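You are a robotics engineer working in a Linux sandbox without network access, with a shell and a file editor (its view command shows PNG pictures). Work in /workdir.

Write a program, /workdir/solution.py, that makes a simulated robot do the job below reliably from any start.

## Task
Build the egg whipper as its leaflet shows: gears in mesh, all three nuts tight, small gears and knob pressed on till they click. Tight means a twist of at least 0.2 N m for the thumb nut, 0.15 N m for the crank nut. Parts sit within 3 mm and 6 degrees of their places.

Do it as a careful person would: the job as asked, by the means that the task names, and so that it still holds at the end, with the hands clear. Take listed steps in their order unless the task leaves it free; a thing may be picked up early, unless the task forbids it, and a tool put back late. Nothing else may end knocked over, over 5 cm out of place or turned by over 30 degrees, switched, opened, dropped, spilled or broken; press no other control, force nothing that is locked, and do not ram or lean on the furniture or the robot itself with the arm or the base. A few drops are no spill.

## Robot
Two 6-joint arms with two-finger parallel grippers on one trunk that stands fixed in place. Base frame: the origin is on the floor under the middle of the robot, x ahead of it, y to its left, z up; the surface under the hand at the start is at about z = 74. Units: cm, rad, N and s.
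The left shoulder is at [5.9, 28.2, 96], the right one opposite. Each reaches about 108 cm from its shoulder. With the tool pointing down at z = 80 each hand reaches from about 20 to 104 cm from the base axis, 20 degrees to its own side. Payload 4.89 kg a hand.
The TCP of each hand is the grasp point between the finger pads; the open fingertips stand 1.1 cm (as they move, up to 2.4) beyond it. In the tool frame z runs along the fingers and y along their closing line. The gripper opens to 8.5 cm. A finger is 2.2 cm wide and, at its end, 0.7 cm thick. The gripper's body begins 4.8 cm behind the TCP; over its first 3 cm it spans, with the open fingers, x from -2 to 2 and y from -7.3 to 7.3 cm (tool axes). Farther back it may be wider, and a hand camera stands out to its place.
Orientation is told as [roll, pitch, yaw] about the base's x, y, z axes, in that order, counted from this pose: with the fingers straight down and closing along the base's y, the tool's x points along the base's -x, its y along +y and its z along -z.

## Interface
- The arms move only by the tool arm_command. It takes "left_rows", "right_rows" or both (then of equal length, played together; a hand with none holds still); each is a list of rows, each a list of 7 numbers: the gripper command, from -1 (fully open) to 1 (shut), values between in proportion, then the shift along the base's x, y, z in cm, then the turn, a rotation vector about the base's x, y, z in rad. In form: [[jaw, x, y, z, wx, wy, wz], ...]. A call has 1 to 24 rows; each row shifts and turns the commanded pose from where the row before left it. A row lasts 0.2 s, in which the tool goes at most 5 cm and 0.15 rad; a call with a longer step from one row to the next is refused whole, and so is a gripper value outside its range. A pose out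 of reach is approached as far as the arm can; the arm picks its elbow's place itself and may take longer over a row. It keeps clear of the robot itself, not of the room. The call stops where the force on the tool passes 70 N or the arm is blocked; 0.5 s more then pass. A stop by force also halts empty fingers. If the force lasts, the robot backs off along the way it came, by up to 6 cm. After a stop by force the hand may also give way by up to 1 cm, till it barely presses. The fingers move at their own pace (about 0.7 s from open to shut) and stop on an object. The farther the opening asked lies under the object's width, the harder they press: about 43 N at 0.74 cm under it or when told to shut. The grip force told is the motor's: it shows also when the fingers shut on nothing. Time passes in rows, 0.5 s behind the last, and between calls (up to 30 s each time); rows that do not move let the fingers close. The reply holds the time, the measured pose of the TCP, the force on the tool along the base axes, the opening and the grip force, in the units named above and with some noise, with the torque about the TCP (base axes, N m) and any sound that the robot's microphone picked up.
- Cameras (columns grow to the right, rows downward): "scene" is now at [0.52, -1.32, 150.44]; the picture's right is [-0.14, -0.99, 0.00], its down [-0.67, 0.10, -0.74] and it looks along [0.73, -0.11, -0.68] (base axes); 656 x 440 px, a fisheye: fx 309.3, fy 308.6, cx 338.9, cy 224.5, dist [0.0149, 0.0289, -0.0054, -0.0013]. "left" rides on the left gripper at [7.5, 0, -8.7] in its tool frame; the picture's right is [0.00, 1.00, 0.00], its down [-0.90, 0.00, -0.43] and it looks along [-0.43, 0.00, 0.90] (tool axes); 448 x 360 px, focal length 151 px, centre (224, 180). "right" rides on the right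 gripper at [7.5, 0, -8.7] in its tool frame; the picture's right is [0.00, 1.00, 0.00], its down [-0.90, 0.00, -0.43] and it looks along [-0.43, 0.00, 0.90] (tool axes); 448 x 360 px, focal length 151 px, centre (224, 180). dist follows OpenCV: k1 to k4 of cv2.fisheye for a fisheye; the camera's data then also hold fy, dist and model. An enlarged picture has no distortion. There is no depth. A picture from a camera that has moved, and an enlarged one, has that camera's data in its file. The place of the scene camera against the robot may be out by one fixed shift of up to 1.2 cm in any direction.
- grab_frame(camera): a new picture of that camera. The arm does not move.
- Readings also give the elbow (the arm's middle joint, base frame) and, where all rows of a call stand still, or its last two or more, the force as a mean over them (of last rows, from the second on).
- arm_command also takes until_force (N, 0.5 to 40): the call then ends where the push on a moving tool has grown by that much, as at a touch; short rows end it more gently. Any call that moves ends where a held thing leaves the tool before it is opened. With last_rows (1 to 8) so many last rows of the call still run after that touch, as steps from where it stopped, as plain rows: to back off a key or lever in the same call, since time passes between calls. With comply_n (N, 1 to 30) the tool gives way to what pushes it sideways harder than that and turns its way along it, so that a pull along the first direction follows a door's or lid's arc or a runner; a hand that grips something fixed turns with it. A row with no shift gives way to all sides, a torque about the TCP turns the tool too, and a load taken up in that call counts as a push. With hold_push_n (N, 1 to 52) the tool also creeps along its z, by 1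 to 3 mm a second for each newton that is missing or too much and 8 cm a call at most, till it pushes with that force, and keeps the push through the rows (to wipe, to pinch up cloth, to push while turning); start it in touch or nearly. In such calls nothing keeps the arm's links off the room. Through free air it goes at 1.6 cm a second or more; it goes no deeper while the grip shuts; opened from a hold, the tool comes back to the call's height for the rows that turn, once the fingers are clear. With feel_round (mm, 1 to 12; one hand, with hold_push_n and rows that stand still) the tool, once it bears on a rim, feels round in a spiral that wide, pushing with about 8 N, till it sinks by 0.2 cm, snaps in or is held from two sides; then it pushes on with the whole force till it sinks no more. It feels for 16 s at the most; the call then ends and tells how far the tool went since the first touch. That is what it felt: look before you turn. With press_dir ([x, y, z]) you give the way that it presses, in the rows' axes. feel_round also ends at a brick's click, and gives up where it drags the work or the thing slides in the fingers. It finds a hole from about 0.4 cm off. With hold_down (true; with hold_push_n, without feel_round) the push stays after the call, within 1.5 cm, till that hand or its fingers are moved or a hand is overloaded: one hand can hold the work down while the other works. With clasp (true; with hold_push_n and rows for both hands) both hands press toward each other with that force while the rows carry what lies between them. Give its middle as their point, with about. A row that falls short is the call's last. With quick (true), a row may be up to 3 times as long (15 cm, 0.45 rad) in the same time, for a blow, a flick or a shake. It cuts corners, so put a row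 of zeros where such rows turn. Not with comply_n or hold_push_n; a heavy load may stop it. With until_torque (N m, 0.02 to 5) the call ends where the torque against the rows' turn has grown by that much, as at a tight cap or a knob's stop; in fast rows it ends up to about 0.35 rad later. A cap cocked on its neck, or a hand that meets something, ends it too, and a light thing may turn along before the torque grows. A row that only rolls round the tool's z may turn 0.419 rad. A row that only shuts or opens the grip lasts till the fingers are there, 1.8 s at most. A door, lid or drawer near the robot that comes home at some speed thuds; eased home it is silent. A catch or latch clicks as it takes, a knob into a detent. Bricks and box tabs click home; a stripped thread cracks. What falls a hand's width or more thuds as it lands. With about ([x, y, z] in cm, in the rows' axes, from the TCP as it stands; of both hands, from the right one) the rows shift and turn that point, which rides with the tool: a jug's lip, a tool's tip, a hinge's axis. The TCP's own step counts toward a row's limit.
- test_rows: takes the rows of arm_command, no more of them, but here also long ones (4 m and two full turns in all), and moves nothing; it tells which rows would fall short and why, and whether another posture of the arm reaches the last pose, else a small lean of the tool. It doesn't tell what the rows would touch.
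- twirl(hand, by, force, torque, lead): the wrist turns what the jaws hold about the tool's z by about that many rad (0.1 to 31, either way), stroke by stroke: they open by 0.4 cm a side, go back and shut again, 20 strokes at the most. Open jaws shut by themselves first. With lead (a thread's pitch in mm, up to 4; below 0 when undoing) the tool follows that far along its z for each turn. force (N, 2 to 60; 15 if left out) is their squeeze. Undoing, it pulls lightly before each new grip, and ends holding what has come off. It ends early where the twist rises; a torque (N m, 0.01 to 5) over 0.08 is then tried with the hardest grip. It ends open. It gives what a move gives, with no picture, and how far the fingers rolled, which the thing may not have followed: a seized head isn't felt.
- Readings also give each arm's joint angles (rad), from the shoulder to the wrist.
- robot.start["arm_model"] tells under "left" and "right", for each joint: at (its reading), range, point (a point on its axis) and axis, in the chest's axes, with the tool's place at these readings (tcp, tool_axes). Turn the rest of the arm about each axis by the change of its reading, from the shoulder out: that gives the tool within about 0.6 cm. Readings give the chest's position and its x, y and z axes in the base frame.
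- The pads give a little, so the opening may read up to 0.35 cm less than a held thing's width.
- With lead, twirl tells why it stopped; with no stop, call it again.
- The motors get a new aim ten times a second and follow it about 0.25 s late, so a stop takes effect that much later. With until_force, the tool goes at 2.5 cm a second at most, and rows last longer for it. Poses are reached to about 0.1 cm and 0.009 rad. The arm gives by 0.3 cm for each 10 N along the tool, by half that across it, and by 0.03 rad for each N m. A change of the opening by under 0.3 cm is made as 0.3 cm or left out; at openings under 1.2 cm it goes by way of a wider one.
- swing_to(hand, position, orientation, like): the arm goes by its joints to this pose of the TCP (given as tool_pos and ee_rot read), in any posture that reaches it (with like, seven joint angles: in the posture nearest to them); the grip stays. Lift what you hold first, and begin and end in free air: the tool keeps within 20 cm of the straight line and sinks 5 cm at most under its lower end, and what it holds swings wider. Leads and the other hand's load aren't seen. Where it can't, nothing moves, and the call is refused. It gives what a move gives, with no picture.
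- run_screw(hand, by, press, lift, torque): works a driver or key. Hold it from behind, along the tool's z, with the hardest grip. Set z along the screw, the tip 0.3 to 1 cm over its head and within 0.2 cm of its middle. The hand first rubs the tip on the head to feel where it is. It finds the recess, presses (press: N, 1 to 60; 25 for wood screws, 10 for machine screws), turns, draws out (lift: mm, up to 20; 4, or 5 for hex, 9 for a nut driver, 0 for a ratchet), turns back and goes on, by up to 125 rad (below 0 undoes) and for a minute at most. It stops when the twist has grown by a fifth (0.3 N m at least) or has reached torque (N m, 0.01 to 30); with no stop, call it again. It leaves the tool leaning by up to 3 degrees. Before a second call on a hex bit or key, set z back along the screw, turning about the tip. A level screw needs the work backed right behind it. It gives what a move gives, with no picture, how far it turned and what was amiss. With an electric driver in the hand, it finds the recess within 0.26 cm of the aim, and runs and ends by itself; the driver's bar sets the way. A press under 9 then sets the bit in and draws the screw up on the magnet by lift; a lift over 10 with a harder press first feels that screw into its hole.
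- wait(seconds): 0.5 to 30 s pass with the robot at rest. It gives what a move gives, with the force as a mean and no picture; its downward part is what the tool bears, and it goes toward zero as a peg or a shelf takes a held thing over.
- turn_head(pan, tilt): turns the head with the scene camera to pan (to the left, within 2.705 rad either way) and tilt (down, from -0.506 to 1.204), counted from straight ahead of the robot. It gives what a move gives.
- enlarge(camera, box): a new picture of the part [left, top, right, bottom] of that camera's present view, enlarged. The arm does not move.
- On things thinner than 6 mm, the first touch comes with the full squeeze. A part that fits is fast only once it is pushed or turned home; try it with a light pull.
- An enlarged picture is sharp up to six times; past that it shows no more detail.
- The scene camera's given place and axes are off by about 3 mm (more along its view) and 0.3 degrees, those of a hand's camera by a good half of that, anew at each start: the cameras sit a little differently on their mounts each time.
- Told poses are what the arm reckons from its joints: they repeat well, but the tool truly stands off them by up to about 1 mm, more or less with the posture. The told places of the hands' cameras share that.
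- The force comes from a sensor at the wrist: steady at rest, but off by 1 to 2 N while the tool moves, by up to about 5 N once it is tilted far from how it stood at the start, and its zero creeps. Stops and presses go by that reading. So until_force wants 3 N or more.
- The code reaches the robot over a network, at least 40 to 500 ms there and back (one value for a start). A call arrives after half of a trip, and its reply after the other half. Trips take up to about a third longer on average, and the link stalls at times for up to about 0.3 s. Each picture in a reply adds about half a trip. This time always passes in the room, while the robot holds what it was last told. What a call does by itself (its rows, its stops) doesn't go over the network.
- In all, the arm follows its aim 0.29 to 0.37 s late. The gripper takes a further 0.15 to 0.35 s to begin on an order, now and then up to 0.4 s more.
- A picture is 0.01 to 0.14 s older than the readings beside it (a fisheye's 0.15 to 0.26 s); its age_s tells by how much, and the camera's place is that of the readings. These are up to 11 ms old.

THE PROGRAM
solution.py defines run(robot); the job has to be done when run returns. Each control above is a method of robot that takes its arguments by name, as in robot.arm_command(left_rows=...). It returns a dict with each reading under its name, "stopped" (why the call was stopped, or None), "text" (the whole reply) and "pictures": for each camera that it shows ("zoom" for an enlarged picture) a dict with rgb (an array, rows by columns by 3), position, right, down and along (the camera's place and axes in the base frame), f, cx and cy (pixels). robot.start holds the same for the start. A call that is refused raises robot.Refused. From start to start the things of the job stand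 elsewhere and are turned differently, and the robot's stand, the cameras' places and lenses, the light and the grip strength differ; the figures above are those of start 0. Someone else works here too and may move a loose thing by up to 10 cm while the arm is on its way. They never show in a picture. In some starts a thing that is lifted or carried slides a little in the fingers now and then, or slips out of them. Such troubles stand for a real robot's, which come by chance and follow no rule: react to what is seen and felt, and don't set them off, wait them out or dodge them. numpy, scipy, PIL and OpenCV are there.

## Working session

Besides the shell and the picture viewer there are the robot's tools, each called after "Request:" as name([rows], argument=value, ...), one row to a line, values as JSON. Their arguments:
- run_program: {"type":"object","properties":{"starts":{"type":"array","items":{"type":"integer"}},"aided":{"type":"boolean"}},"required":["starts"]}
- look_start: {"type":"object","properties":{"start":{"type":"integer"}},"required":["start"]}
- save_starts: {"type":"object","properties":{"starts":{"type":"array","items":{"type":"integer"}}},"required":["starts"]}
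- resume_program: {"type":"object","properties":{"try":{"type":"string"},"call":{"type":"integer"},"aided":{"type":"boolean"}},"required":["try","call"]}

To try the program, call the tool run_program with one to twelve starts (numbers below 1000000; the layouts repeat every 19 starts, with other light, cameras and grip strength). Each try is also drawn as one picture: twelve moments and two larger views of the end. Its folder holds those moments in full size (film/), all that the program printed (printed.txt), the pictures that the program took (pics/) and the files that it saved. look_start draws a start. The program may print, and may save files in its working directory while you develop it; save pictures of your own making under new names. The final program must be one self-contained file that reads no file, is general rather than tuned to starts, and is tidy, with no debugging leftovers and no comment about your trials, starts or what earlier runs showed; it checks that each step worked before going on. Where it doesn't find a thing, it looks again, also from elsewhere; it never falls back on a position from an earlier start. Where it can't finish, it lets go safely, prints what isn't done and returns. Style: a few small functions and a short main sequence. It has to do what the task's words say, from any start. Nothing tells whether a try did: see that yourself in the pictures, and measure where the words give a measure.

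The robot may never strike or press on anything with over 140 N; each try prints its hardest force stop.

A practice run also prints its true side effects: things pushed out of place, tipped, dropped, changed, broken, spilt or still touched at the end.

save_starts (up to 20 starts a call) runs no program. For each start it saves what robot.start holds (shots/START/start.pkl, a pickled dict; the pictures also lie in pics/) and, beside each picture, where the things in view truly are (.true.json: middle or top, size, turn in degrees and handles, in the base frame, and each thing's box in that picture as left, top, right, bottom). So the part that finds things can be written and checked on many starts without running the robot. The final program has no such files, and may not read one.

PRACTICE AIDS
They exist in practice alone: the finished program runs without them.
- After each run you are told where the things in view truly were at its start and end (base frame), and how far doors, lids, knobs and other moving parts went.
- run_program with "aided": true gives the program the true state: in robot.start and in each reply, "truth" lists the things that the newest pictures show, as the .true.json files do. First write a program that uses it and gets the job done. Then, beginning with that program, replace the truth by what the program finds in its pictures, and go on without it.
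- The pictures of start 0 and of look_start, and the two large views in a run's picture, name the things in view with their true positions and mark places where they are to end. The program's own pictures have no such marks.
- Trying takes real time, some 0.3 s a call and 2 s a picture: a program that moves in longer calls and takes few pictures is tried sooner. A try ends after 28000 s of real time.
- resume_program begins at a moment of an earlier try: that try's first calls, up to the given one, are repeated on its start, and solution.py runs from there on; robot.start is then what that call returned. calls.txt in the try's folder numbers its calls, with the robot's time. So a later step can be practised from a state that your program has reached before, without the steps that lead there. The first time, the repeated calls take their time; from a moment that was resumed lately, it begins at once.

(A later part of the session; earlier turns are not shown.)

```bash
cd /workdir; cat src/40_arm.py src/50_bench.py
```

```text
# ---------------------------------------------------------------- the arms

DOWN = pose(turn=(0, pi, 0))
CAMERA = array([7.5, 0.0, -8.66])
CAMERA_SEAT = pose(CAMERA, (0, -0.4447, 0)) @ spin(pi / 2)
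WIDE_OPEN = 8.5


def fingertip(opening):
    """How far the fingertips stand beyond the TCP."""
    return np.interp(opening, [0, 1.2, 2.5, 4.2, 6.4, 8.5], [2.39, 2.43, 2.40, 2.22, 1.78, 1.08])


def finger_blocks(opening):
    """The palm, and each finger with its links."""
    tip, half = fingertip(opening), opening / 2
    links = min(4.0, 7.3 - half) / 2
    return [block(1.9, 3.0, -9, -5.0)] + [one for side in (-1, 1) for one in (
        block(1.1, 0.42, tip - 3.7, tip, y=side * (half + 0.42)),
        block(1.6, 1.1, tip - 5.8, tip - 3.4, y=side * (half + 1.4)),
        block(2.0, links, tip - 8.0, tip - 5.6, y=side * (half + links)))]


def balls(blocks):
    """Balls that fill the blocks: rows of x, y, z, radius."""
    rows = []
    for x, y, half_x, half_y, corner, bottom, top in blocks:
        halves = array([half_x, half_y, (top - bottom) / 2])
        radius = min(halves.min(), 4.0) if corner == 0 else min(max(halves.min(), corner / 3), 4.0)
        inner = (halves - radius).clip(0)
        centres = grid(*(np.linspace(-h, h, int(np.ceil(1.3 * h / max(radius, 0.5))) + 1) for h in inner))
        rows.append(np.c_[centres + [x, y, (top + bottom) / 2], np.full(len(centres), radius)])
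    return np.vstack(rows)


def gripper_balls(opening):
    return balls(finger_blocks(opening) + [
        block(2.0, 6.0 + 0.16 * opening, -10, -5.6), drum(3.9, -26, -8),
        block(3.0, 1.4, -11.5, -8.0, x=6.3), block(1.6, 2.0, -12, -8.2, x=-4.1)])


class Arm:
    """One arm with its gripper and camera."""

    def __init__(self, robot, side):
        self.robot, self.side, self.sign = robot, side, 1 if side == "left" else -1
        self.shoulder = array([6.0, 42.0 * self.sign, 96.0])
        self.rest = shift(38, 53 * self.sign, 112) @ DOWN
        self.mount, self.jaw = shift(), -1.0
        self.load, self.hold = None, None    # the thing in the fingers, and its pose in the tool's frame
        self.source = None                   # where that thing was taken from
        self.drift = shift()                 # from the pose in the readings to the steadier one in the pictures
        self.sounds = []
        self.read(robot.start)
        self.aim = self.tool

    def read(self, reply):
        turn = Rotation.from_euler("xyz", reply[self.side + "_ee_rot"]).as_rotvec()
        self.tool = self.drift @ pose(reply[self.side + "_tool_pos"], turn) @ DOWN
        self.opening, self.force = reply[self.side + "_opening"], array(reply[self.side + "_contact_force"])
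        self.moment = array(reply[self.side + "_moment"])
        self.sounds.append(reply.get("heard"))
        return reply

    def wrist(self, tools):
        """The wrist's middle, the axis across the arm's plane, and the axis of the fifth joint."""
        middle = tools[..., :3, 3] - 24.2 * tools[..., :3, 2]
        out = (middle - self.shoulder)[..., :2]
        swing = np.arctan2(out[..., 1], out[..., 0]) + self.sign * np.arcsin(13.6 / norm(out, axis=-1).clip(14))
        across = spin(swing)[..., :3, 1]
        return middle, across, np.cross(tools[..., :3, 2], across)

    def roll(self, tools):
        """The last joint's angle."""
        fifth = self.wrist(tools)[2]
        return np.arctan2((tools[..., :3, 1] * fifth).sum(-1), -(tools[..., :3, 0] * fifth).sum(-1))

    def unrolled(self, tool):
        """The pose, turned about its own z until the last joint stands in the middle of its range."""
        return tool @ spin(-self.roll(tool))

    def reaches(self, tools, slack=0.0):
        """Whether the arm can take the poses; with a slack of 1 the limits are stretched as far as they go."""
        middle, across, fifth = self.wrist(tools)
        stretch = norm(middle - 10 * unit(fifth) + 13.6 * self.sign * across - self.shoulder, axis=-1)
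        off_trunk = middle[..., 0] - 22.5 + (self.sign * middle[..., 1]).clip(-28, 18) / 3
        margins = [2 * (80.7 - stretch), stretch - 18.5, off_trunk,
                   20 * (norm(fifth, axis=-1) - 0.4), 12 * (2.9 - abs(self.roll(tools)))]
        return np.min(margins, 0) > -slack

    def body(self, tools, opening):
        """Balls that stand for the gripper and the wrist: their centres and their radii."""
        hand = gripper_balls(opening)
        middle, across, fifth = self.wrist(tools)
        joints = [middle - back * unit(fifth) + aside * self.sign * across
                  for back, aside in ((-2, 0), (4, 0), (10, 0), (10, 7), (10, 14))]
        return np.concatenate([moved(tools, hand[:, :3]), np.stack(joints, -2)], -2), np.r_[hand[:, 3], [5.0] * 5]

    def between(self, start, end, step=4.0):
        """Poses that lead to the end pose on a straight line, the last joint keeping within its range."""
        rolls = self.roll(array([start, end]))
        count = int(1 + norm((end - start)[:3, 3]) / step)
        while True:
            share = np.arange(count + 1) / count
            poses = start + share[:, None, None] * (end - start)
            z = poses[:, :3, 2] = unit(poses[:, :3, 2])
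            back, roll = -unit(self.wrist(poses)[2]), (rolls[0] + share * (rolls[1] - rolls[0]))[:, None]
            poses[:, :3, 0] = np.cos(roll) * back + np.sin(roll) * np.cross(z, back)
            poses[:, :3, 1] = np.cross(z, poses[:, :3, 0])
            sharpest = norm(turn_of(poses[1:] @ inv(poses[:-1])), axis=1).max() / 0.14
            if sharpest < 1 or count > 200:
                return poses[1:]
            count = int(count * min(sharpest, 3)) + 1

    def follow(self, poses, **options):
        """Play the poses, one a row. Returns the reply; only a stop that the options ask for is no trouble."""
        for first in range(0, len(poses), 24):
            path = np.r_[[self.aim], poses[first:first + 24]]
            shifts, turns = np.diff(path[:, :3, 3], axis=0), turn_of(path[1:] @ inv(path[:-1]))
            rows = np.c_[np.full(len(shifts), self.jaw), shifts, turns]
            reply = self.read(self.robot.arm_command(**{self.side + "_rows": rows.tolist()}, **options))
            self.aim = self.tool if reply["stopped"] or "hold_push_n" in options or "comply_n" in options else path[-1]
            if reply["stopped"]:
                if not options:
                    raise Trouble(f"the {self.side} arm stopped: {reply['stopped']}")
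                break
        if "out of reach" in reply["text"] and norm(self.aim - self.tool) > 0.4:
            self.aim = self.tool
            raise NoWay(f"the {self.side} arm falls short")
        return reply

    def slide(self, way, step=2.0, **options):
        count = int(1 + norm(way) / step)
        return self.follow(pose(np.outer(np.arange(1, count + 1) / count, way)) @ self.aim, **options)

    def move(self, goal, step=4.0, **options):
        return self.follow(self.between(self.aim, goal, step), **options)

    def lift(self, height, step=2.0, **options):
        return self.slide(height * UP, step, **options)

    def open_to(self, opening):
        self.jaw = float(np.clip(1 - 2 * opening / WIDE_OPEN, -1, 1))
        return self.follow([self.aim])

    def twirl(self, angle, **options):
        reply = self.read(self.robot.twirl(hand=self.side, by=float(angle), **options))
        self.aim, self.jaw = self.tool, 1 - 2 * self.opening / WIDE_OPEN
        return reply

    def holds(self):
        """Whether the fingers stand as far apart as their load is wide."""
        if not self.load:
            return False
        grip = self.load.kind.grip
        if grip.loose:
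            return self.opening > 0.25
        return abs(self.opening - grip.width + 0.1) < 0.45 and self.opening > 0.3 * grip.width

    def overreach(self):
        """How much farther down its load the fingertips reach than they are meant to."""
        grip, tips = self.load.kind.grip, grid((-1.1, 1.1), [0], [fingertip(self.opening)])
        return grip.point[2] - grip.below - moved(inv(self.hold), tips)[:, 2].min()

    def short(self):
        """How far short of its seat the load is when the fingertips meet the host."""
        return max(self.load.kind.grip.short + self.overreach(), 0) if self.load.kind.grip.short else 0

    def look(self, point, radius):
        """An enlarged picture of what lies within the radius of the point."""
        seen = moved(inv(self.tool @ CAMERA_SEAT), point[None])[0]
        middle = (array([224, 180]) + 151.3 * seen[:2] / max(seen[2], 1)).clip(20, [428, 340])
        half = max(30, 160 * radius / max(seen[2], 1)) * array([1.24, 1])
        box = np.r_[middle - half, middle + half].clip(0, [448, 360, 448, 360])
        picture = self.robot.enlarge(camera=self.side, box=[int(edge) for edge in box])["pictures"]["zoom"]
        axes = Rotation.from_matrix(np.c_[picture["right"], picture["down"], picture["along"]])
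        tool = pose(picture["position"], axes.as_rotvec()) @ inv(CAMERA_SEAT)
        self.drift = pose((tool - self.tool)[:3, 3]) @ self.drift
        self.aim = self.tool = tool
        return View(picture, tool, self.mount, finger_blocks(self.opening))
# ---------------------------------------------------------------- the bench and the way over it

TALLEST = 9.5       # of the loose things
# How far a route keeps from things at its start, on the way and at its goal: the first of these that can be had.
MARGINS = [(2.0, 2.0, 2.0), (0.6, 2.0, 0.6), (0.0, 1.0, 0.0), (-0.7, 0.6, -0.7), (-3.0, 0.3, -0.7)]
TURNING_HAND = [drum(2.9, -1.2, 2.4), drum(4.5, -3.4, -1), drum(7.2, -8, -3.2), drum(9.5, -12, -8),
                drum(6, -18, -12), drum(18, -31, -18)]


@dataclass(eq=False)
class Thing:
    kind: Kind
    pose: np.ndarray
    mounted: bool = False
    handled: bool = False        # whether a hand left it at this pose

    @property
    def middle(self):
        return moved(self.pose, self.kind.middle[None])[0]

    @property
    def outline(self):
        return moved(self.pose, thinned(self.kind.edges, 16)[:, :3])

    def settle(self):
        """Take it that the thing has come to rest on the table, lying about as it was held."""
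        rest = min(self.kind.rests, key=lambda rest: abs(rest - self.pose)[2, :3] @ (0.1, 0.1, 1))
        turn = yaw_of(self.pose @ inv(rest)) if abs(rest[2, 2]) > 0.7 else np.arctan2(self.pose[1, 2], self.pose[0, 2])
        middle, self.pose = self.middle, shift(z=TABLE) @ spin(turn) @ rest
        self.pose = shift(*(middle - self.middle)[:2]) @ self.pose


class Bench:
    """The robot, and what is known to stand on the table."""

    def __init__(self, robot):
        self.robot, self.things, self.area = robot, [], None
        self.arms = [Arm(robot, "left"), Arm(robot, "right")]
        self.head_mount, self.first_view = shift(), None
        self.faults = []         # what is wrong with parts that are on for good
        self.dropped = set()     # the names of parts that may have been dropped or upset
        self.tried = []          # the grasps that have been tried in the present step

    def all(self, kind, mounted=False):
        return [thing for thing in self.things if thing.kind.name == kind.name and thing.mounted == mounted]

    def looks(self, kind):
        """What a loose thing of this kind is to be looked for as."""
        return TUMBLED[kind.name] if kind.name in self.dropped & TUMBLED.keys() else UPRIGHT[kind.name]

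    def shelves(self):
        """The whipper's upper plates, as far as they are on: the solid body of each, and the middle of its top."""
        plates = [(plate.kind.blocks[0], plate.pose)
                  for kind in (DECK, BRIDGE) for plate in self.all(kind, mounted=True)]
        return [(([slab], frame), moved(frame, array([[*slab[:2], slab[6]]]))[0]) for slab, frame in plates]

    def level(self, point):
        """How high above the table a thing lies that has this point in it."""
        below = [top[2] for (slab, frame), top in self.shelves()
                 if top[2] < point[2] and distance(moved(inv(frame), point[None]) * [1, 1, 0], slab)[0] < 1.0]
        return max(below, default=TABLE) - TABLE

    def other(self, arm):
        return self.arms[arm is self.arms[0]]

    def bodies(self, near, reach, skip=None):
        """The solid bodies within reach of the points, but for the thing to skip and what the hands hold."""
        skipped = [skip] + [arm.load for arm in self.arms]
        return [(thing.kind.blocks, thing.pose) for thing in self.things if thing not in skipped
                and norm(near[..., :2] - thing.pose[:2, 3], axis=-1).min() < reach + thing.kind.radius]

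    def hiding(self, thing, skip=None):
        """The bodies that may hide the thing from a hand's camera."""
        held = [(arm.load.kind.blocks, arm.tool @ arm.hold) for arm in self.arms if arm.load not in (None, thing)]
        return self.bodies(thing.pose[:3, 3], thing.kind.radius + 10, skip or thing) + held

    def gaps(self, arm, tools, opening, skip=None, carried=False, floor=0.0):
        """For each pose, how far each ball of the arm (and its load) keeps from the room and from under things."""
        centres, radii = arm.body(tools, opening)
        if carried and arm.load:
            load = balls(arm.load.kind.blocks)
            centres = np.concatenate([centres, moved(tools @ arm.hold, load[:, :3])], -2)
            radii = np.r_[radii, load[:, 3]]
        to_wall = 99 if self.area is None else self.area[1, 0] - centres[..., 0]
        gaps = np.minimum(centres[..., 2] - TABLE - floor, to_wall)
        other = self.other(arm)
        for blocks, frame in self.bodies(centres, 8, skip) + ([(TURNING_HAND, other.tool)] if other.load else []):
            blocks = [[*one[:5], -99, one[6]] for one in blocks] if frame[2, 2] > 0.7 else blocks
            gaps = np.minimum(gaps, distance(moved(inv(frame), centres), blocks))
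        return gaps - radii

    def clearance(self, arm, tools, floor=0.0):
        return self.gaps(arm, tools, arm.opening, carried=True, floor=floor).min(-1)

    def route(self, arm, goal):
        """The shortest of some plain routes that keeps clear of everything and passes over whatever may lie loose."""
        ends = array([arm.aim, goal])
        inward = unit((arm.shoulder - ends[:, :3, 3]) * [1, 1, 0])
        plans = [ends]
        for height, *backs in itertools.product(TABLE + np.arange(13, 44, 3), *[(0, 2.5, 7, 15)] * 2):
            corners = pose(array(backs)[:, None] * inward + (height - ends[:, 2:3, 3]).clip(0) * UP) @ ends
            plans.append(np.r_[[ends[0]], corners, [goal]])
        plans.sort(key=lambda plan: norm(np.diff(plan[:, :3, 3], axis=0), axis=1).sum())
        at_ends = np.maximum(self.clearance(arm, ends) - 0.15, (-9, -0.7))

        def clear(poses, margins):
            away = norm(poses[:, None, :2, 3] - ends[:, :2, 3], axis=2)
            needed = (np.minimum(margins[::2], at_ends) + 0.5 * away).min(1).clip(max=margins[1])
            return (self.clearance(arm, poses, ((TALLEST + 0.5 - needed) * (away.min(1) > 3))[:, None]) > needed).all()

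        for margins, plan in itertools.product(MARGINS, plans):
            if arm.reaches(plan[1:-1], 1).all() and clear(plan, margins):
                legs = [leg for leg in zip(plan, plan[1:]) if norm(leg[1] - leg[0]) > 1e-6] or [ends]
                poses = np.concatenate([arm.between(*leg, step=1.5) for leg in legs])
                if arm.reaches(poses[:-1], 1).all() and clear(poses, margins):
                    return np.concatenate([arm.between(*leg) for leg in legs])
        raise NoWay(f"the {arm.side} arm finds no clear way")

    def travel(self, arm, goal, wary=0.0):
        """Go to the goal; within the wary distance of it, go slowly and stop at a touch."""
        if not self.other(arm).load:
            self.park(self.other(arm))
        poses = self.route(arm, goal)
        far = len(np.trim_zeros(norm((poses - goal)[:, :3, 3], axis=1) >= wary, "b"))
        if far:
            arm.follow(poses[:far])
        if far < len(poses) and arm.follow(poses[far:], until_force=12)["stopped"]:
            raise Trouble(f"the {arm.side} hand was stopped on its way down")

    def park(self, arm):
        if norm(arm.aim - arm.rest) > 1:
            arm.follow(self.route(arm, arm.rest))

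    def go_over(self, arm, tool, points, skip=None, line=UP, off=0.0):
        """Go to a clear pose near the tool's from which the camera sees the points, about this far off the line."""
        middle = points.mean(0)
        above = (middle - moved(tool, CAMERA[None])[0]) * [1, 1, 0]
        steps = np.arange(-12, 12.1, 2.0)
        tools = pose(grid(steps, steps, [3, 5.5, 8, 10.5, 14, 19]) + above) @ tool
        eyes = moved(tools, CAMERA[None])[:, 0]
        costs = 1.2 * abs(norm(unit(eyes - middle) - line, axis=1) - off) + 0.02 * norm(eyes - middle, axis=1)
        seen = moved(inv(tools @ CAMERA_SEAT), middle[None])[:, 0]
        good = arm.reaches(tools) & (abs(seen[:, :2]) < 0.9 * seen[:, 2:]).all(1)
        good[good] = self.clearance(arm, tools[good], TALLEST - 1) > 1.5 if good.any() else []
        if not good.any():
            raise NoWay(f"the {arm.side} camera cannot get a view")
        tools, eyes, costs = tools[good], eyes[good], costs[good]
        bodies = self.bodies(middle, 12, skip) + [(finger_blocks(arm.opening), tools)]
        if arm.load:
            bodies.append((arm.load.kind.blocks, tools @ arm.hold))
        self.travel(arm, tools[(costs - 2 * in_sight(eyes, points, bodies).mean(-1)).argmin()])
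```

```bash
cd /workdir; cat src/55_finding.py
```

```text
# ---------------------------------------------------------------- finding things

def overview(bench):
    """The whole table from the head's camera, with both arms out of the way."""
    for arm in bench.arms:
        bench.park(arm)
    bench.robot.turn_head(pan=0, tilt=0.8)
    boxes = [[u - 72, v - 72, u + 72, v + 72] for u in (338, 225, 455) for v in (275, 175)]
    pictures = [bench.robot.enlarge(camera="scene", box=box)["pictures"]["zoom"] for box in boxes]
    return View(mosaic(pictures), mount=bench.head_mount)


def survey(view, area):
    """Everything that this view shows on the table."""
    things = []
    for kind in SEARCH_ORDER:
        margin = {RACK: [[0, 0], [0, -12]], EGG_TRAY: [[0, -12], [0, 0]]}.get(kind, 0)
        for _, frame in likely(view, kind, area + margin)[:1]:
            things.append(Thing(kind, frame))
            view.cover(kind.blocks[kind is RACK:], frame)
    for bridge in [thing.pose for thing in things if thing.kind is BRIDGE]:
        under = shift(*bridge[:2, 3], TABLE) @ spin(yaw_of(bridge))
        bodies = [(thing.kind.blocks, thing.pose) for thing in things]
        frame, support = refine([view], STAND, under, (0.8, 0.8, 0.01, 0.002, 0.002, 0.05), bodies)
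        if support > 0.2:
            things.append(Thing(STAND, frame))
    return things


def likely(view, kind, area, rests=None):
    least = LEAST_SCORE.get(kind, 0.3)
    return [(score, frame) for score, frame in candidates(view, kind, area, 6, rests) if score > least]


def square(centre, half):
    return centre[:2] + array([[-half], [half]])


def search_views(bench, tops):
    """Views to search, each with an area and a level: the head's, first where it has changed, then the hands'.

    Besides the table they cover the plates that have these tops.
    """
    view, on_tops = overview(bench), [(1, square(top, 11), top[2] - TABLE) for top in tops]
    changed = (view.changed_since(bench.first_view), bench.area + [[-2, -20], [0, 25]], 0)
    for mask, area, level in [changed, *on_tops, (1, bench.area, 0)]:
        view.limit(mask)
        yield view, area, level
    for place in [*tops, *grid((86, 62, 38), (14, -12, 40, -38), [TABLE])]:
        arm, level = bench.arms[int(place[1] < 0)], place[2] - TABLE
        with suppress(NoWay):
            bench.go_over(arm, arm.unrolled(pose(place + (26 - level) * UP) @ DOWN), place[None])
            yield arm.look(place, 20), square(place, 11 if level else 19).clip(*bench.area), level


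def mistakable(kind, other):
    """Whether the other kind shows a colour near this one's; every part shows some grey, and the leaflet shows all."""
    if other in WOODEN:
        return kind.name in (KNOB.name, THUMB_NUT.name)
    low, high = array(COLOURS[next(iter(kind.spots))])
    shown = array([COLOURS[colour] for colour in [*other.spots, "grey"]])
    gaps = np.maximum(shown[:, 0] - high, low - shown[:, 1]).clip(0) / TINT_NOISE
    return other is LEAFLET or norm(gaps, axis=1).min() < 1


def rule_out(view, kind, things, level):
    """Keep a search at this level off those of the things that may be mistaken for the kind."""
    for thing in things:
        if mistakable(kind, thing.kind):
            floor = TABLE + level + 0.2 - thing.pose[2, 3]
            view.cover([one for one in thing.kind.blocks if one[6] > floor], thing.pose)


def leads(view, kind, area, level):
    """The places in a view that look most like the kind: the best for each of its rests, then the next best."""
    for _ in range(3):
        rated = [one for rest in shift(z=level) @ kind.rests for one in likely(view, kind, area, [rest])[:1]]
        for _, frame in sorted(rated, key=lambda one: -one[0]):
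            view.cover(kind.blocks, frame)
            yield Thing(kind, frame)


def sightings(bench, kind):
    """Things that may be of this kind: those that are known, then those that a new search turns up."""
    yield from bench.all(kind)
    kind, offered = bench.looks(kind), []
    for view, area, level in search_views(bench, [top for _, top in bench.shelves() if kind.name in bench.dropped]):
        known = [thing for thing in bench.things if thing.mounted or thing.kind.grip or thing.kind in WOODEN]
        rule_out(view, kind, known, level)
        for thing in leads(view, kind, area, level):
            new = all(norm(thing.middle - middle) > 3 for middle in offered)
            if new and abs(bench.level(thing.middle) - level) < 0.1:
                offered.append(thing.middle)
                bench.things.append(thing)
                yield thing


def find(bench, kind, examine):
    """The first thing of this kind that stands up to a close look, and what that look gave."""
    for thing in sightings(bench, kind):
        result = examine(thing)
        if result:
            return thing, result
        bench.things.remove(thing)
    raise Trouble(f"the {kind.name} cannot be found")


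def calibrate(bench, arm, base):
    """Learn how the hand's camera truly sits, from views of the base at several turns of the wrist."""
    middle, views, arm.mount = base.pose[:3, 3] + 5 * UP, [], shift()
    for yaw in (-2.2, -0.7, 0.8, 2.3):
        bench.travel(arm, arm.unrolled(shift(*middle[:2], TABLE + 24) @ DOWN) @ spin(yaw))
        views.append(arm.look(middle, 13))
    frame = next((frame for view in views for _, frame in likely(view, BASE, square(middle, 12))), None)
    if frame is None:
        return False
    singly = [refine([view], BASE, frame, (0.8, 0.8, 0.6, 0.003, 0.003, 0.05), [])[0] for view in views]
    edges = [visible(view, BASE.edges, seen, [(BASE.blocks, seen)]) for view, seen in zip(views, singly)]
    spread = array([0.5, 0.5, 0.01, 0.002, 0.002, 0.05, 0.3, 0.3, 0.3, 0.006, 0.006, 0.006])

    def mount(x):
        return pose(CAMERA + x[6:9], x[9:]) @ pose(-CAMERA)

    def where(x, view):
        return view.tool @ inv(view.tool @ mount(x)) @ nudged(frame, x[:6])

    def misfits(x):
        gaps = [moved(where(x, view) - seen, thinned(BASE.edges, 12)[:, :3]) for view, seen in zip(views, singly)]
        return np.r_[np.ravel(gaps) / 0.1, x / spread]

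    x = fit(views, edges, where, least_squares(misfits, np.zeros(12), loss="cauchy").x, spread, window=0.12)
    if min(borne_out(view, rows, where(x, view)) for view, rows in zip(views, edges)) < 0.68:
        return False
    arm.mount, base.pose = mount(x), nudged(frame, x[:6])
    return True


def take_stock(bench):
    """Find the parts, and set all three cameras right by the base."""
    def examine(base):
        seen = base.pose
        return all(calibrate(bench, arm, base) for arm in bench.arms) and list((base.pose - seen)[:2, 3])

    view = overview(bench)
    bench.first_view, bench.area = view.thumbnail(), table_extent(view)
    bench.things = survey(view, bench.area)
    base, error = find(bench, BASE, examine)
    base.mounted = True
    if norm(error) < 2.5:
        bench.head_mount = shift(*error)
        for thing in bench.things:
            thing.pose = thing.pose if thing is base else bench.head_mount @ thing.pose


def resting_spread(kind):
    return array([0.2, 0.2, 0.1 + 8 * kind.lean, 0.004 + kind.lean, 0.004 + kind.lean, 0.08])


def guesses(bench, arm, thing, near, reach):
    """How a loose thing may lie within reach of a point, in any of its rests; the likeliest first."""
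    def excludes(other):
        sure = other.mounted or other.kind.name == kind.name or other.kind in WOODEN
        misleading = kind.name in bench.dropped and (other.kind.grip or other.kind is LEAFLET)
        return other is not thing and (sure or misleading)

    kind, level, rated = bench.looks(thing.kind), bench.level(near), []
    wide = arm.look(near, kind.span + reach + 1)
    rule_out(wide, kind, filter(excludes, bench.things), level)
    for rest in shift(z=level) @ kind.rests:
        area = square(near, reach + 1 + norm(moved(rest, kind.middle[None])[0, :2]))
        for rank, (score, frame) in enumerate(candidates(wide, kind, area, 3, [rest])):
            guess = Thing(kind, frame)
            hidden = 1 - in_sight(wide.eye, guess.outline, bench.hiding(guess, thing)).mean()
            rated.append((score - 0.08 * rank - 0.3 * hidden - 0.01 * norm(guess.middle - near), guess))
    rated.sort(key=lambda one: -one[0])
    return [guess for score, guess in rated[:6] if score > rated[0][0] - 0.3]


@dataclass
class Match:
    """A guess at how a thing lies, fitted to some views."""
    guess: Thing
    views: list
    merit: float = 0.0           # how much of the views it explains
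    support: float = 1.0         # in the least favourable view


def match(bench, views, guess, skip, leaning=False):
    """Fit the guess to the views, as resting on the table or as leaning on something."""
    kind, bodies = guess.kind, bench.hiding(guess, skip)
    spread = resting_spread(kind) * ([3, 3, 1, 1, 1, 3] if abs(guess.pose[2, 2]) < 0.7 else 1)
    frame, support = refine(views, kind, guess.pose, (0.5, 0.5, 0.8, 0.35, 0.35, 0.25) if leaning else spread, bodies)
    result = Match(replace(guess, pose=frame), views)
    bonus = 0.1 * guess.handled + 0.12 * (frame[2, 2] > 0.7) - 0.15 * leaning
    for view in views:
        if len(views) > 1:
            frame, support = refine([view], kind, result.guess.pose, (0.06, 0.06, 0.06, 0.003, 0.003, 0.01), bodies)
        edges = visible(view, kind.edges, frame, [(kind.blocks, frame)])
        shown = view.outline(placed(frame, edges))[2].sum()
        unhidden = view.outline(placed(frame, visible(view, edges, frame, bodies)))[2].sum()
        support *= min(2.2 * unhidden / max(shown, 1), 1)
        sharpness = edge_score(view, edges, frame[None], 0.05)[0]
        faint = sharpness < kind.sharpness and len(views) > 1
        result.merit += shown * (2 * support - 1 + sharpness + bonus)
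        result.support = min(result.support, 0 if faint else support)
    return result


def identify(bench, arm, thing, tool, options):
    """The best of the guesses about one place, if it is borne out from above and, in doubt, from one side as well."""
    def look_at(guess):
        return arm.look(guess.middle, guess.kind.span + 0.7)

    def ranked(matches, least):
        return sorted((one for one in matches if one.support > least), key=lambda one: -one.merit)

    place, dropped, matches = options[0], thing.kind.name in bench.dropped, []
    tool = pose(place.middle - thing.middle) @ tool
    if norm(place.middle - thing.middle) > 2.5:
        bench.go_over(arm, tool, place.outline, thing)
        options = options[:2] + guesses(bench, arm, thing, place.middle, 1.5)
    for guess in options:
        matches.append(match(bench, [look_at(guess)], guess, thing))
        fitted, views = matches[-1].guess, matches[-1].views
        if abs(fitted.pose[2, 2]) < 0.7 and not fitted.handled:
            reverse = pose(fitted.middle) @ spin(pi) @ pose(-fitted.middle) @ fitted.pose
            matches.append(match(bench, views, Thing(fitted.kind, reverse), thing))
    matches = ranked(matches, 0.45)[:4]
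    if matches and (dropped or matches[0].support < 0.8):
        bench.go_over(arm, tool, place.outline, thing, unit(matches[0].views[0].eye - place.middle), 0.5)
        pairs = [(one.views + [look_at(one.guess)], one.guess) for one in matches]
        matches = ranked([match(bench, views, guess, thing) for views, guess in pairs], 0.55)
        if dropped and not (matches and matches[0].support > 0.85):
            leaning = [match(bench, views, guess, thing, leaning=True) for views, guess in pairs]
            matches = ranked(matches + leaning, 0.55)
    return matches[0] if matches else None


def inspect(bench, arm, thing, tool):
    """Look down on a loose thing and measure it. Returns the view, or None if the thing is not about there."""
    for reach in (3.0, 12.0):
        bench.go_over(arm, tool, thing.outline, thing)
        options = guesses(bench, arm, thing, thing.middle, reach)
        if thing.handled and reach < 5:
            options.insert(0, Thing(bench.looks(thing.kind), thing.pose, handled=True))
        while options:
            together = [guess for guess in options if norm(guess.middle - options[0].middle) < 4]
            options = [guess for guess in options if guess not in together]
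            with suppress(NoWay):
                found = identify(bench, arm, thing, tool, together)
                if found:
                    thing.pose = found.guess.pose
                    thing.kind = UPRIGHT[thing.kind.name] if thing.pose[2, 2] > 0.7 else found.guess.kind
                    return found.views[0]


def bare_places(bench, radius):
    """Places on the table with room for a thing of this radius, the roomiest first."""
    view = overview(bench)
    xs, ys = np.arange(30, 90, 0.5), np.arange(-50, 50, 0.5)
    places = grid(xs, ys, [TABLE])
    light = tint(view.rgb)[..., 0]
    smooth = abs(cv2.GaussianBlur(light, (0, 0), 1.5) - cv2.GaussianBlur(light, (0, 0), 5)) < 0.05
    bare = sample(view.likeness("bare") * smooth, view.project(places)) > 0.2
    for blocks, frame in bench.bodies(places, 0):
        bare &= distance(moved(inv(frame), places + 0.5 * UP), [one[:5] + [-99, 99] for one in blocks]) > 0.5
    chart = np.pad(bare.reshape(len(xs), -1), 1).astype("u1")
    room = 0.5 * cv2.distanceTransform(chart, cv2.DIST_L2, 5)[1:-1, 1:-1].ravel()
    rated = [(rate, pose(place)) for rate, place in zip(room[room > radius + 1], places[room > radius + 1])]
    return [frame for _, frame in distinct(rated, 16, 6.0)] if rated else []
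```

```bash
cd /workdir; cat src/60_hands.py
```

```text
# ---------------------------------------------------------------- picking up and putting down

ANY_TURN = spin(np.arange(24) * pi / 12)
SLIDES = [(0.5, 0.1, 0.7, 0.01, 0.03, 0.03), (0.3, 0.4, 0.4, 0.15, 0.05, 0.01), (0.6, 0.3, 0.8, 0.05, 0.25, 0.1)]


def grasps(kind, frame, level):
    """The poses of the tool that would grip a thing that lies at this pose and level, one list for each slant."""
    grip = kind.grip
    point = moved(frame, array([grip.point]))[0]
    in_rack = frame[2, 3] > TABLE + 0.5 and point[2] > TABLE + RACK.height
    below = min(grip.below, point[2] - TABLE - (level or in_rack * RACK.height) - 0.15)
    plain = frame[2, 2] > 0.7 and not grip.loose
    if grip.lean:
        frames = frame @ spin(grip.yaws) @ pose(grip.point, (grip.lean, 0, 0))
    elif plain:
        frames = frame @ pose(grip.point) @ spin(grip.yaws)
    elif grip.loose or frame[2, 2] < -0.7:
        frames = pose(point) @ spin(np.arctan2(frame[1, 0], frame[0, 0]) + array(grip.yaws))
    else:
        frames = pose(point) @ spin(np.arctan2(frame[1, 2], frame[0, 2]) + array(ACROSS))
    for pitch, most in itertools.product(grip.pitches, grip.asides):
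        sine = np.sin(pitch)
        aside = most * np.clip(3.1 * sine, -1, 1)
        depth = (below - 1.1 * abs(sine) + aside * sine) / np.cos(pitch)
        tools = frames @ pose(turn=(0, pitch, 0)) @ DOWN @ shift(aside, 0, depth - fingertip(grip.width))
        if depth > 0:
            yield tools if plain else tools[gets_past(kind, frame, tools)]


def gets_past(kind, frame, tools):
    """Whether the open gripper gets down to each of the poses without meeting the thing itself."""
    hand, ways = gripper_balls(kind.grip.width + 1.3), pose(np.outer(np.arange(0, 7, 1.3), UP))[:, None] @ tools
    return (distance(moved(inv(frame) @ ways, hand[:, :3]), kind.blocks) - hand[:, 3]).min((0, 2)) > 0.3


def awkwardness(bench, arm, tools, opening, skip=None):
    """How tight each pose of the tool is for the arm; infinite where it cannot be taken."""
    able = arm.reaches(tools) & arm.reaches(shift(z=6) @ tools) & (tools[:, 2, 2] < -0.45)
    costs, tools = np.full(len(tools), np.inf), tools[able]
    if able.any():
        gaps = bench.gaps(arm, tools, opening, skip)
        tight = np.where(gaps.min(-1) > -0.1, np.log1p(np.exp(-gaps / 0.8).sum(-1)), np.inf)
        costs[able] = tight + 0.03 * arm.roll(tools) ** 2 + 2.5 * abs(1 + tools[:, 2, 2]) ** 0.5
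    return costs


def plan_grasp(bench, thing, seats, arms, upright=False, as_if=None):
    """The cost, arm and grasp that suit best both where the thing lies (or is taken to) and where it goes."""
    kind, frame, plans = (as_if or thing).kind, (as_if or thing).pose, []
    roofs = [body for body, _ in bench.shelves()]
    openings = [kind.grip.width + 1.3]
    if kind.grip.loose:
        openings.append(max(kind.grip.width - 2.4, 0))
    for arm, tools in itertools.product(arms, grasps(kind, frame, bench.level((as_if or thing).middle))):
        costs = np.max([awkwardness(bench, arm, tools, opening, thing) for opening in openings], 0)
        costs += 0.04 * abs(tools[:, 1, 3] - arm.shoulder[1]) + 0.1 * norm((tools - arm.aim)[:, :3, :3], axis=(1, 2))
        costs += 2 * ~in_sight(moved(tools, CAMERA[None])[:, 0], moved(frame, array([kind.grip.point])), roofs)[:, 0]
        for tried in bench.tried:
            alike = (tools[:, :3, 1] @ tried[:3, 1]) ** 4 + (norm((tools - tried)[:, :3, :3], axis=(1, 2)) < 0.15)
            costs += alike * (norm((tools - tried)[:, :3, 3], axis=1) < 1.5)
        for i in np.argsort(costs)[:2]:
            there = shift(z=kind.grip.short) @ seats @ inv(frame) @ tools[i]
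            if np.isfinite(costs[i]) and not (upright and there[0, 2, 2] > -0.998):
                cost_there = awkwardness(bench, arm, there, kind.grip.width + 0.8, thing).min()
                plans.append((costs[i] + cost_there, arm, tools[i]))
    return min((plan for plan in plans if np.isfinite(plan[0])), key=lambda plan: plan[0], default=None)


def best_seat(bench, arm, seats):
    """Of the seats, the one that the arm can best bring its load to."""
    tools = shift(z=arm.short()) @ seats @ inv(arm.hold)
    costs = awkwardness(bench, arm, tools, arm.opening + 0.8) + 0.2 * norm((tools - arm.aim)[:, :3, :3], axis=(1, 2))
    if not np.isfinite(costs).any():
        raise Trouble(f"the {arm.load.kind.name} cannot be brought there as it is held")
    return seats[costs.argmin()]


def feel_down(arm, depth, beyond=0.0, force=5.0, step=0.3):
    """Go down by the depth and beyond, until something is touched; returns whether the depth was reached.

    A touch that comes early may be a mere jump of the force reading, so it has to come twice.
    """
    goal = arm.aim[2, 3] - depth
    for _ in range(2):
        touched = arm.lift(goal - beyond - arm.aim[2, 3], step, until_force=force)["stopped"]
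        if not touched or arm.tool[2, 3] < goal + 0.25:
            return True
    return False


def check_hold(arm, spread=(0.02, 0.02, 0.02, 0.005, 0.01, 0.005)):
    """Measure how the load sits in the fingers; it may have slid, rocked or swung."""
    thing, kind = arm.load, arm.load.kind
    if not arm.holds():
        raise Trouble(f"the {kind.name} is not in the fingers")
    thing.pose = arm.tool @ arm.hold
    view = arm.look(thing.middle, kind.span + 1.0)
    before = arm.tool @ arm.hold
    frame, support = refine([view], kind, before, spread, [], np.maximum(spread, (0.15, 0.1, 0.15, 0, 0, 0)), arm.tool)
    for slide in SLIDES:
        if support < 0.8:
            slid = refine([view], kind, before, slide, [], axes=arm.tool)
            frame, support = slid if slid[1] > support + 0.14 else (frame, support)
    if support > 0.45:
        thing.pose, arm.hold = frame, inv(arm.tool) @ frame
    elif kind is UPRIGHT[kind.name]:
        raise Trouble(f"the {kind.name} has shifted in the fingers")


def pick(bench, arm, thing, tool, views):
    """Take the thing up with the tool at this pose, after one more view of it from just above."""
    kind, grip = thing.kind, thing.kind.grip
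    rise = kind.height - grip.point[2] if thing.pose[2, 2] > 0.7 else grip.width / 2
    hold, above = inv(tool) @ thing.pose, min(rise, 2.0) + grip.below + 0.8
    arm.jaw = 1 - 2 * min(grip.width + 1.4, WIDE_OPEN) / WIDE_OPEN
    bench.tried.append(tool)
    bench.travel(arm, shift(z=above + 1) @ tool, wary=4.5)
    near = [arm.look(thing.middle, kind.span + 0.7)]
    spread, bodies = resting_spread(kind), bench.hiding(thing)
    frame, support = refine(views + near, kind, thing.pose, spread / len(views + near), bodies)
    if support < 0.75 and views:
        alone = refine(near, kind, thing.pose, spread, bodies)
        frame, support = alone if alone[1] > support + 0.1 else (frame, support)
    if support < 0.45:
        raise Trouble(f"the {kind.name} has moved")
    thing.pose = frame
    arm.move(shift(z=above) @ frame @ inv(hold))
    if not feel_down(arm, above, step=0.4):
        arm.lift(above)
        raise Trouble(f"the fingers met something beside the {kind.name}")
    arm.open_to(0)
    arm.load, arm.hold, arm.source = thing, inv(arm.tool) @ thing.pose, thing.pose
    check_hold(arm, (0.04, 0.15, 0.06, 0.015, 0.01, 0.03))
    arm.lift(3.0, 0.7)
    if not arm.holds():
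        raise Trouble(f"the {kind.name} has slid out of the grip")


def let_go(arm):
    """Open the fingers and draw them off."""
    thing = arm.load
    thing.pose, thing.handled = arm.tool @ arm.hold, True
    arm.open_to(thing.kind.grip.width + 1.0)
    arm.load = None
    arm.lift(3.0)
    return thing


def set_down(bench, arm, places):
    """Stand or lay the load on the table at one of these poses."""
    check_hold(arm)
    place = best_seat(bench, arm, places)
    bench.travel(arm, shift(z=2.0) @ place @ inv(arm.hold), wary=4.5)
    check_hold(arm)
    arm.move(shift(z=1.5) @ place @ inv(arm.hold))
    feel_down(arm, 1.5, 1.5, step=0.2)
    let_go(arm).settle()


def look_over(bench, thing, seats, upright):
    """Inspect the thing with the arm that is likely to take it; returns that arm and its view, or None."""
    plan = plan_grasp(bench, thing, seats, bench.arms, upright)
    plan = plan or plan_grasp(bench, thing, thing.pose[None], bench.arms)
    nearest = sorted(bench.arms, key=lambda arm: norm(thing.middle - arm.shoulder))
    plain = [(arm, arm.unrolled(pose(thing.middle, (0, -0.3, 0)) @ DOWN)) for arm in nearest]
    for arm, tool in ([plan[1:]] if plan else []) + plain:
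        arm.jaw = 1 - 2 * min(thing.kind.grip.width + 1.4, WIDE_OPEN) / WIDE_OPEN
        with suppress(NoWay):
            view = inspect(bench, arm, thing, tool)
            return view and (arm, view)


def handier_places(bench, thing, seats, upright):
    """Poses on the table to which the thing can be brought, and from which it gets on better.

    What lies head down is brought midway next, and what lies on its side is stood up. Where that
    cannot be done from here, the thing is first moved as it lies.
    """
    def passable(goals, kind=thing.kind, frame=thing.pose, upright=False):
        return plan_grasp(bench, thing, goals, bench.arms, upright, Thing(kind, frame))

    kind, turns, stands = thing.kind, ANY_TURN[::2], thing.pose[2, 2] > 0.7
    as_next = turns @ shift(*-kind.middle[:2])
    as_now = as_next if stands else turns @ shift(*-thing.middle[:2], -TABLE - bench.level(thing.middle)) @ thing.pose
    if thing.pose[2, 2] < -0.3:
        as_next = combined(turns, kind.midway @ (spin(ACROSS) if kind.period > pi else turns))
    places = bare_places(bench, max(min(kind.radius, kind.span), 0 if stands else kind.height / 2) + 2.0)
    if thing.handled and not stands:
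        places.append(shift(*thing.middle[:2], TABLE))
    places.sort(key=lambda place: norm(place[:2, 3] - (thing.middle + seats[0, :3, 3])[:2] / 2))
    places = (place for place in places
              if passable(place @ as_now) and passable(seats, UPRIGHT[kind.name], place, upright))
    places = list(itertools.islice(places, 4))
    if stands or not places or not kind.grip.loose and passable(combined(places, as_next)):
        return combined(places, as_next)
    return array([frame for place in places for frame in place @ as_now
                  if passable(place @ as_next, bench.looks(kind), frame)])


def hemmed_in(bench, thing):
    """Whether there is no room for a small thing's usual grip, or that grip has failed twice where it lies."""
    point = moved(thing.pose, array([thing.kind.grip.point]))
    failures = sum(norm(tool[:3, 3] + 2 * tool[:3, 2] - point) < 3 for tool in bench.tried)
    return thing.kind.radius < 7 and (failures > 1 or not plan_grasp(bench, thing, thing.pose[None], bench.arms))


def fetch(bench, kind, seats, upright):
    """Get a thing of this kind into a hand that can take it to one of the seats; returns that arm."""
    def plan_for(goals, upright=False):
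        return (plan_grasp(bench, thing, goals, [viewer], upright)
                or plan_grasp(bench, thing, goals, bench.arms, upright))

    for _ in range(6):
        thing, (viewer, view) = find(bench, kind, lambda thing: look_over(bench, thing, seats, upright))
        if hemmed_in(bench, thing):
            thing.kind = pinched(thing.kind)
        direct = thing.kind is kind and plan_for(seats, upright)
        places = [] if direct else handier_places(bench, thing, seats, upright)
        plan = direct or len(places) and plan_for(places)
        if not plan:
            break
        _, arm, tool = plan
        pick(bench, arm, thing, tool, [view] if arm is viewer else [])
        if direct:
            return arm
        set_down(bench, arm, places)
    raise Trouble(f"the {kind.name} cannot be gripped where it lies")


def put_back(bench, arm):
    """Let go of the load where it was taken from, however it hangs in the fingers, or take note that it has fallen."""
    if arm.opening > 0.15 and norm(arm.tool @ arm.hold - arm.source) > 1.0:
        bench.travel(arm, shift(z=5) @ arm.source @ inv(arm.hold))
        feel_down(arm, 5)
    kept, thing = arm.holds(), let_go(arm)
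    if not kept:
        thing.settle()
        thing.handled = False


def free_hands(bench):
    """After trouble: put down what is still held, on a bare place if it has been carried off."""
    for arm in sorted(bench.arms, key=lambda arm: bool(arm.load)):
        arm.read(bench.robot.wait(seconds=0.5))
        arm.aim = arm.tool
        if arm.load:
            bench.dropped.add(arm.load.kind.name)
        if arm.holds() and (arm.tool @ arm.hold)[2, 2] > 0.7 and norm(arm.tool @ arm.hold - arm.source) > 5:
            with suppress(Trouble):
                set_down(bench, arm, combined(bare_places(bench, arm.load.kind.radius + 2.0), ANY_TURN[::3]))
        if arm.load:
            put_back(bench, arm)
```

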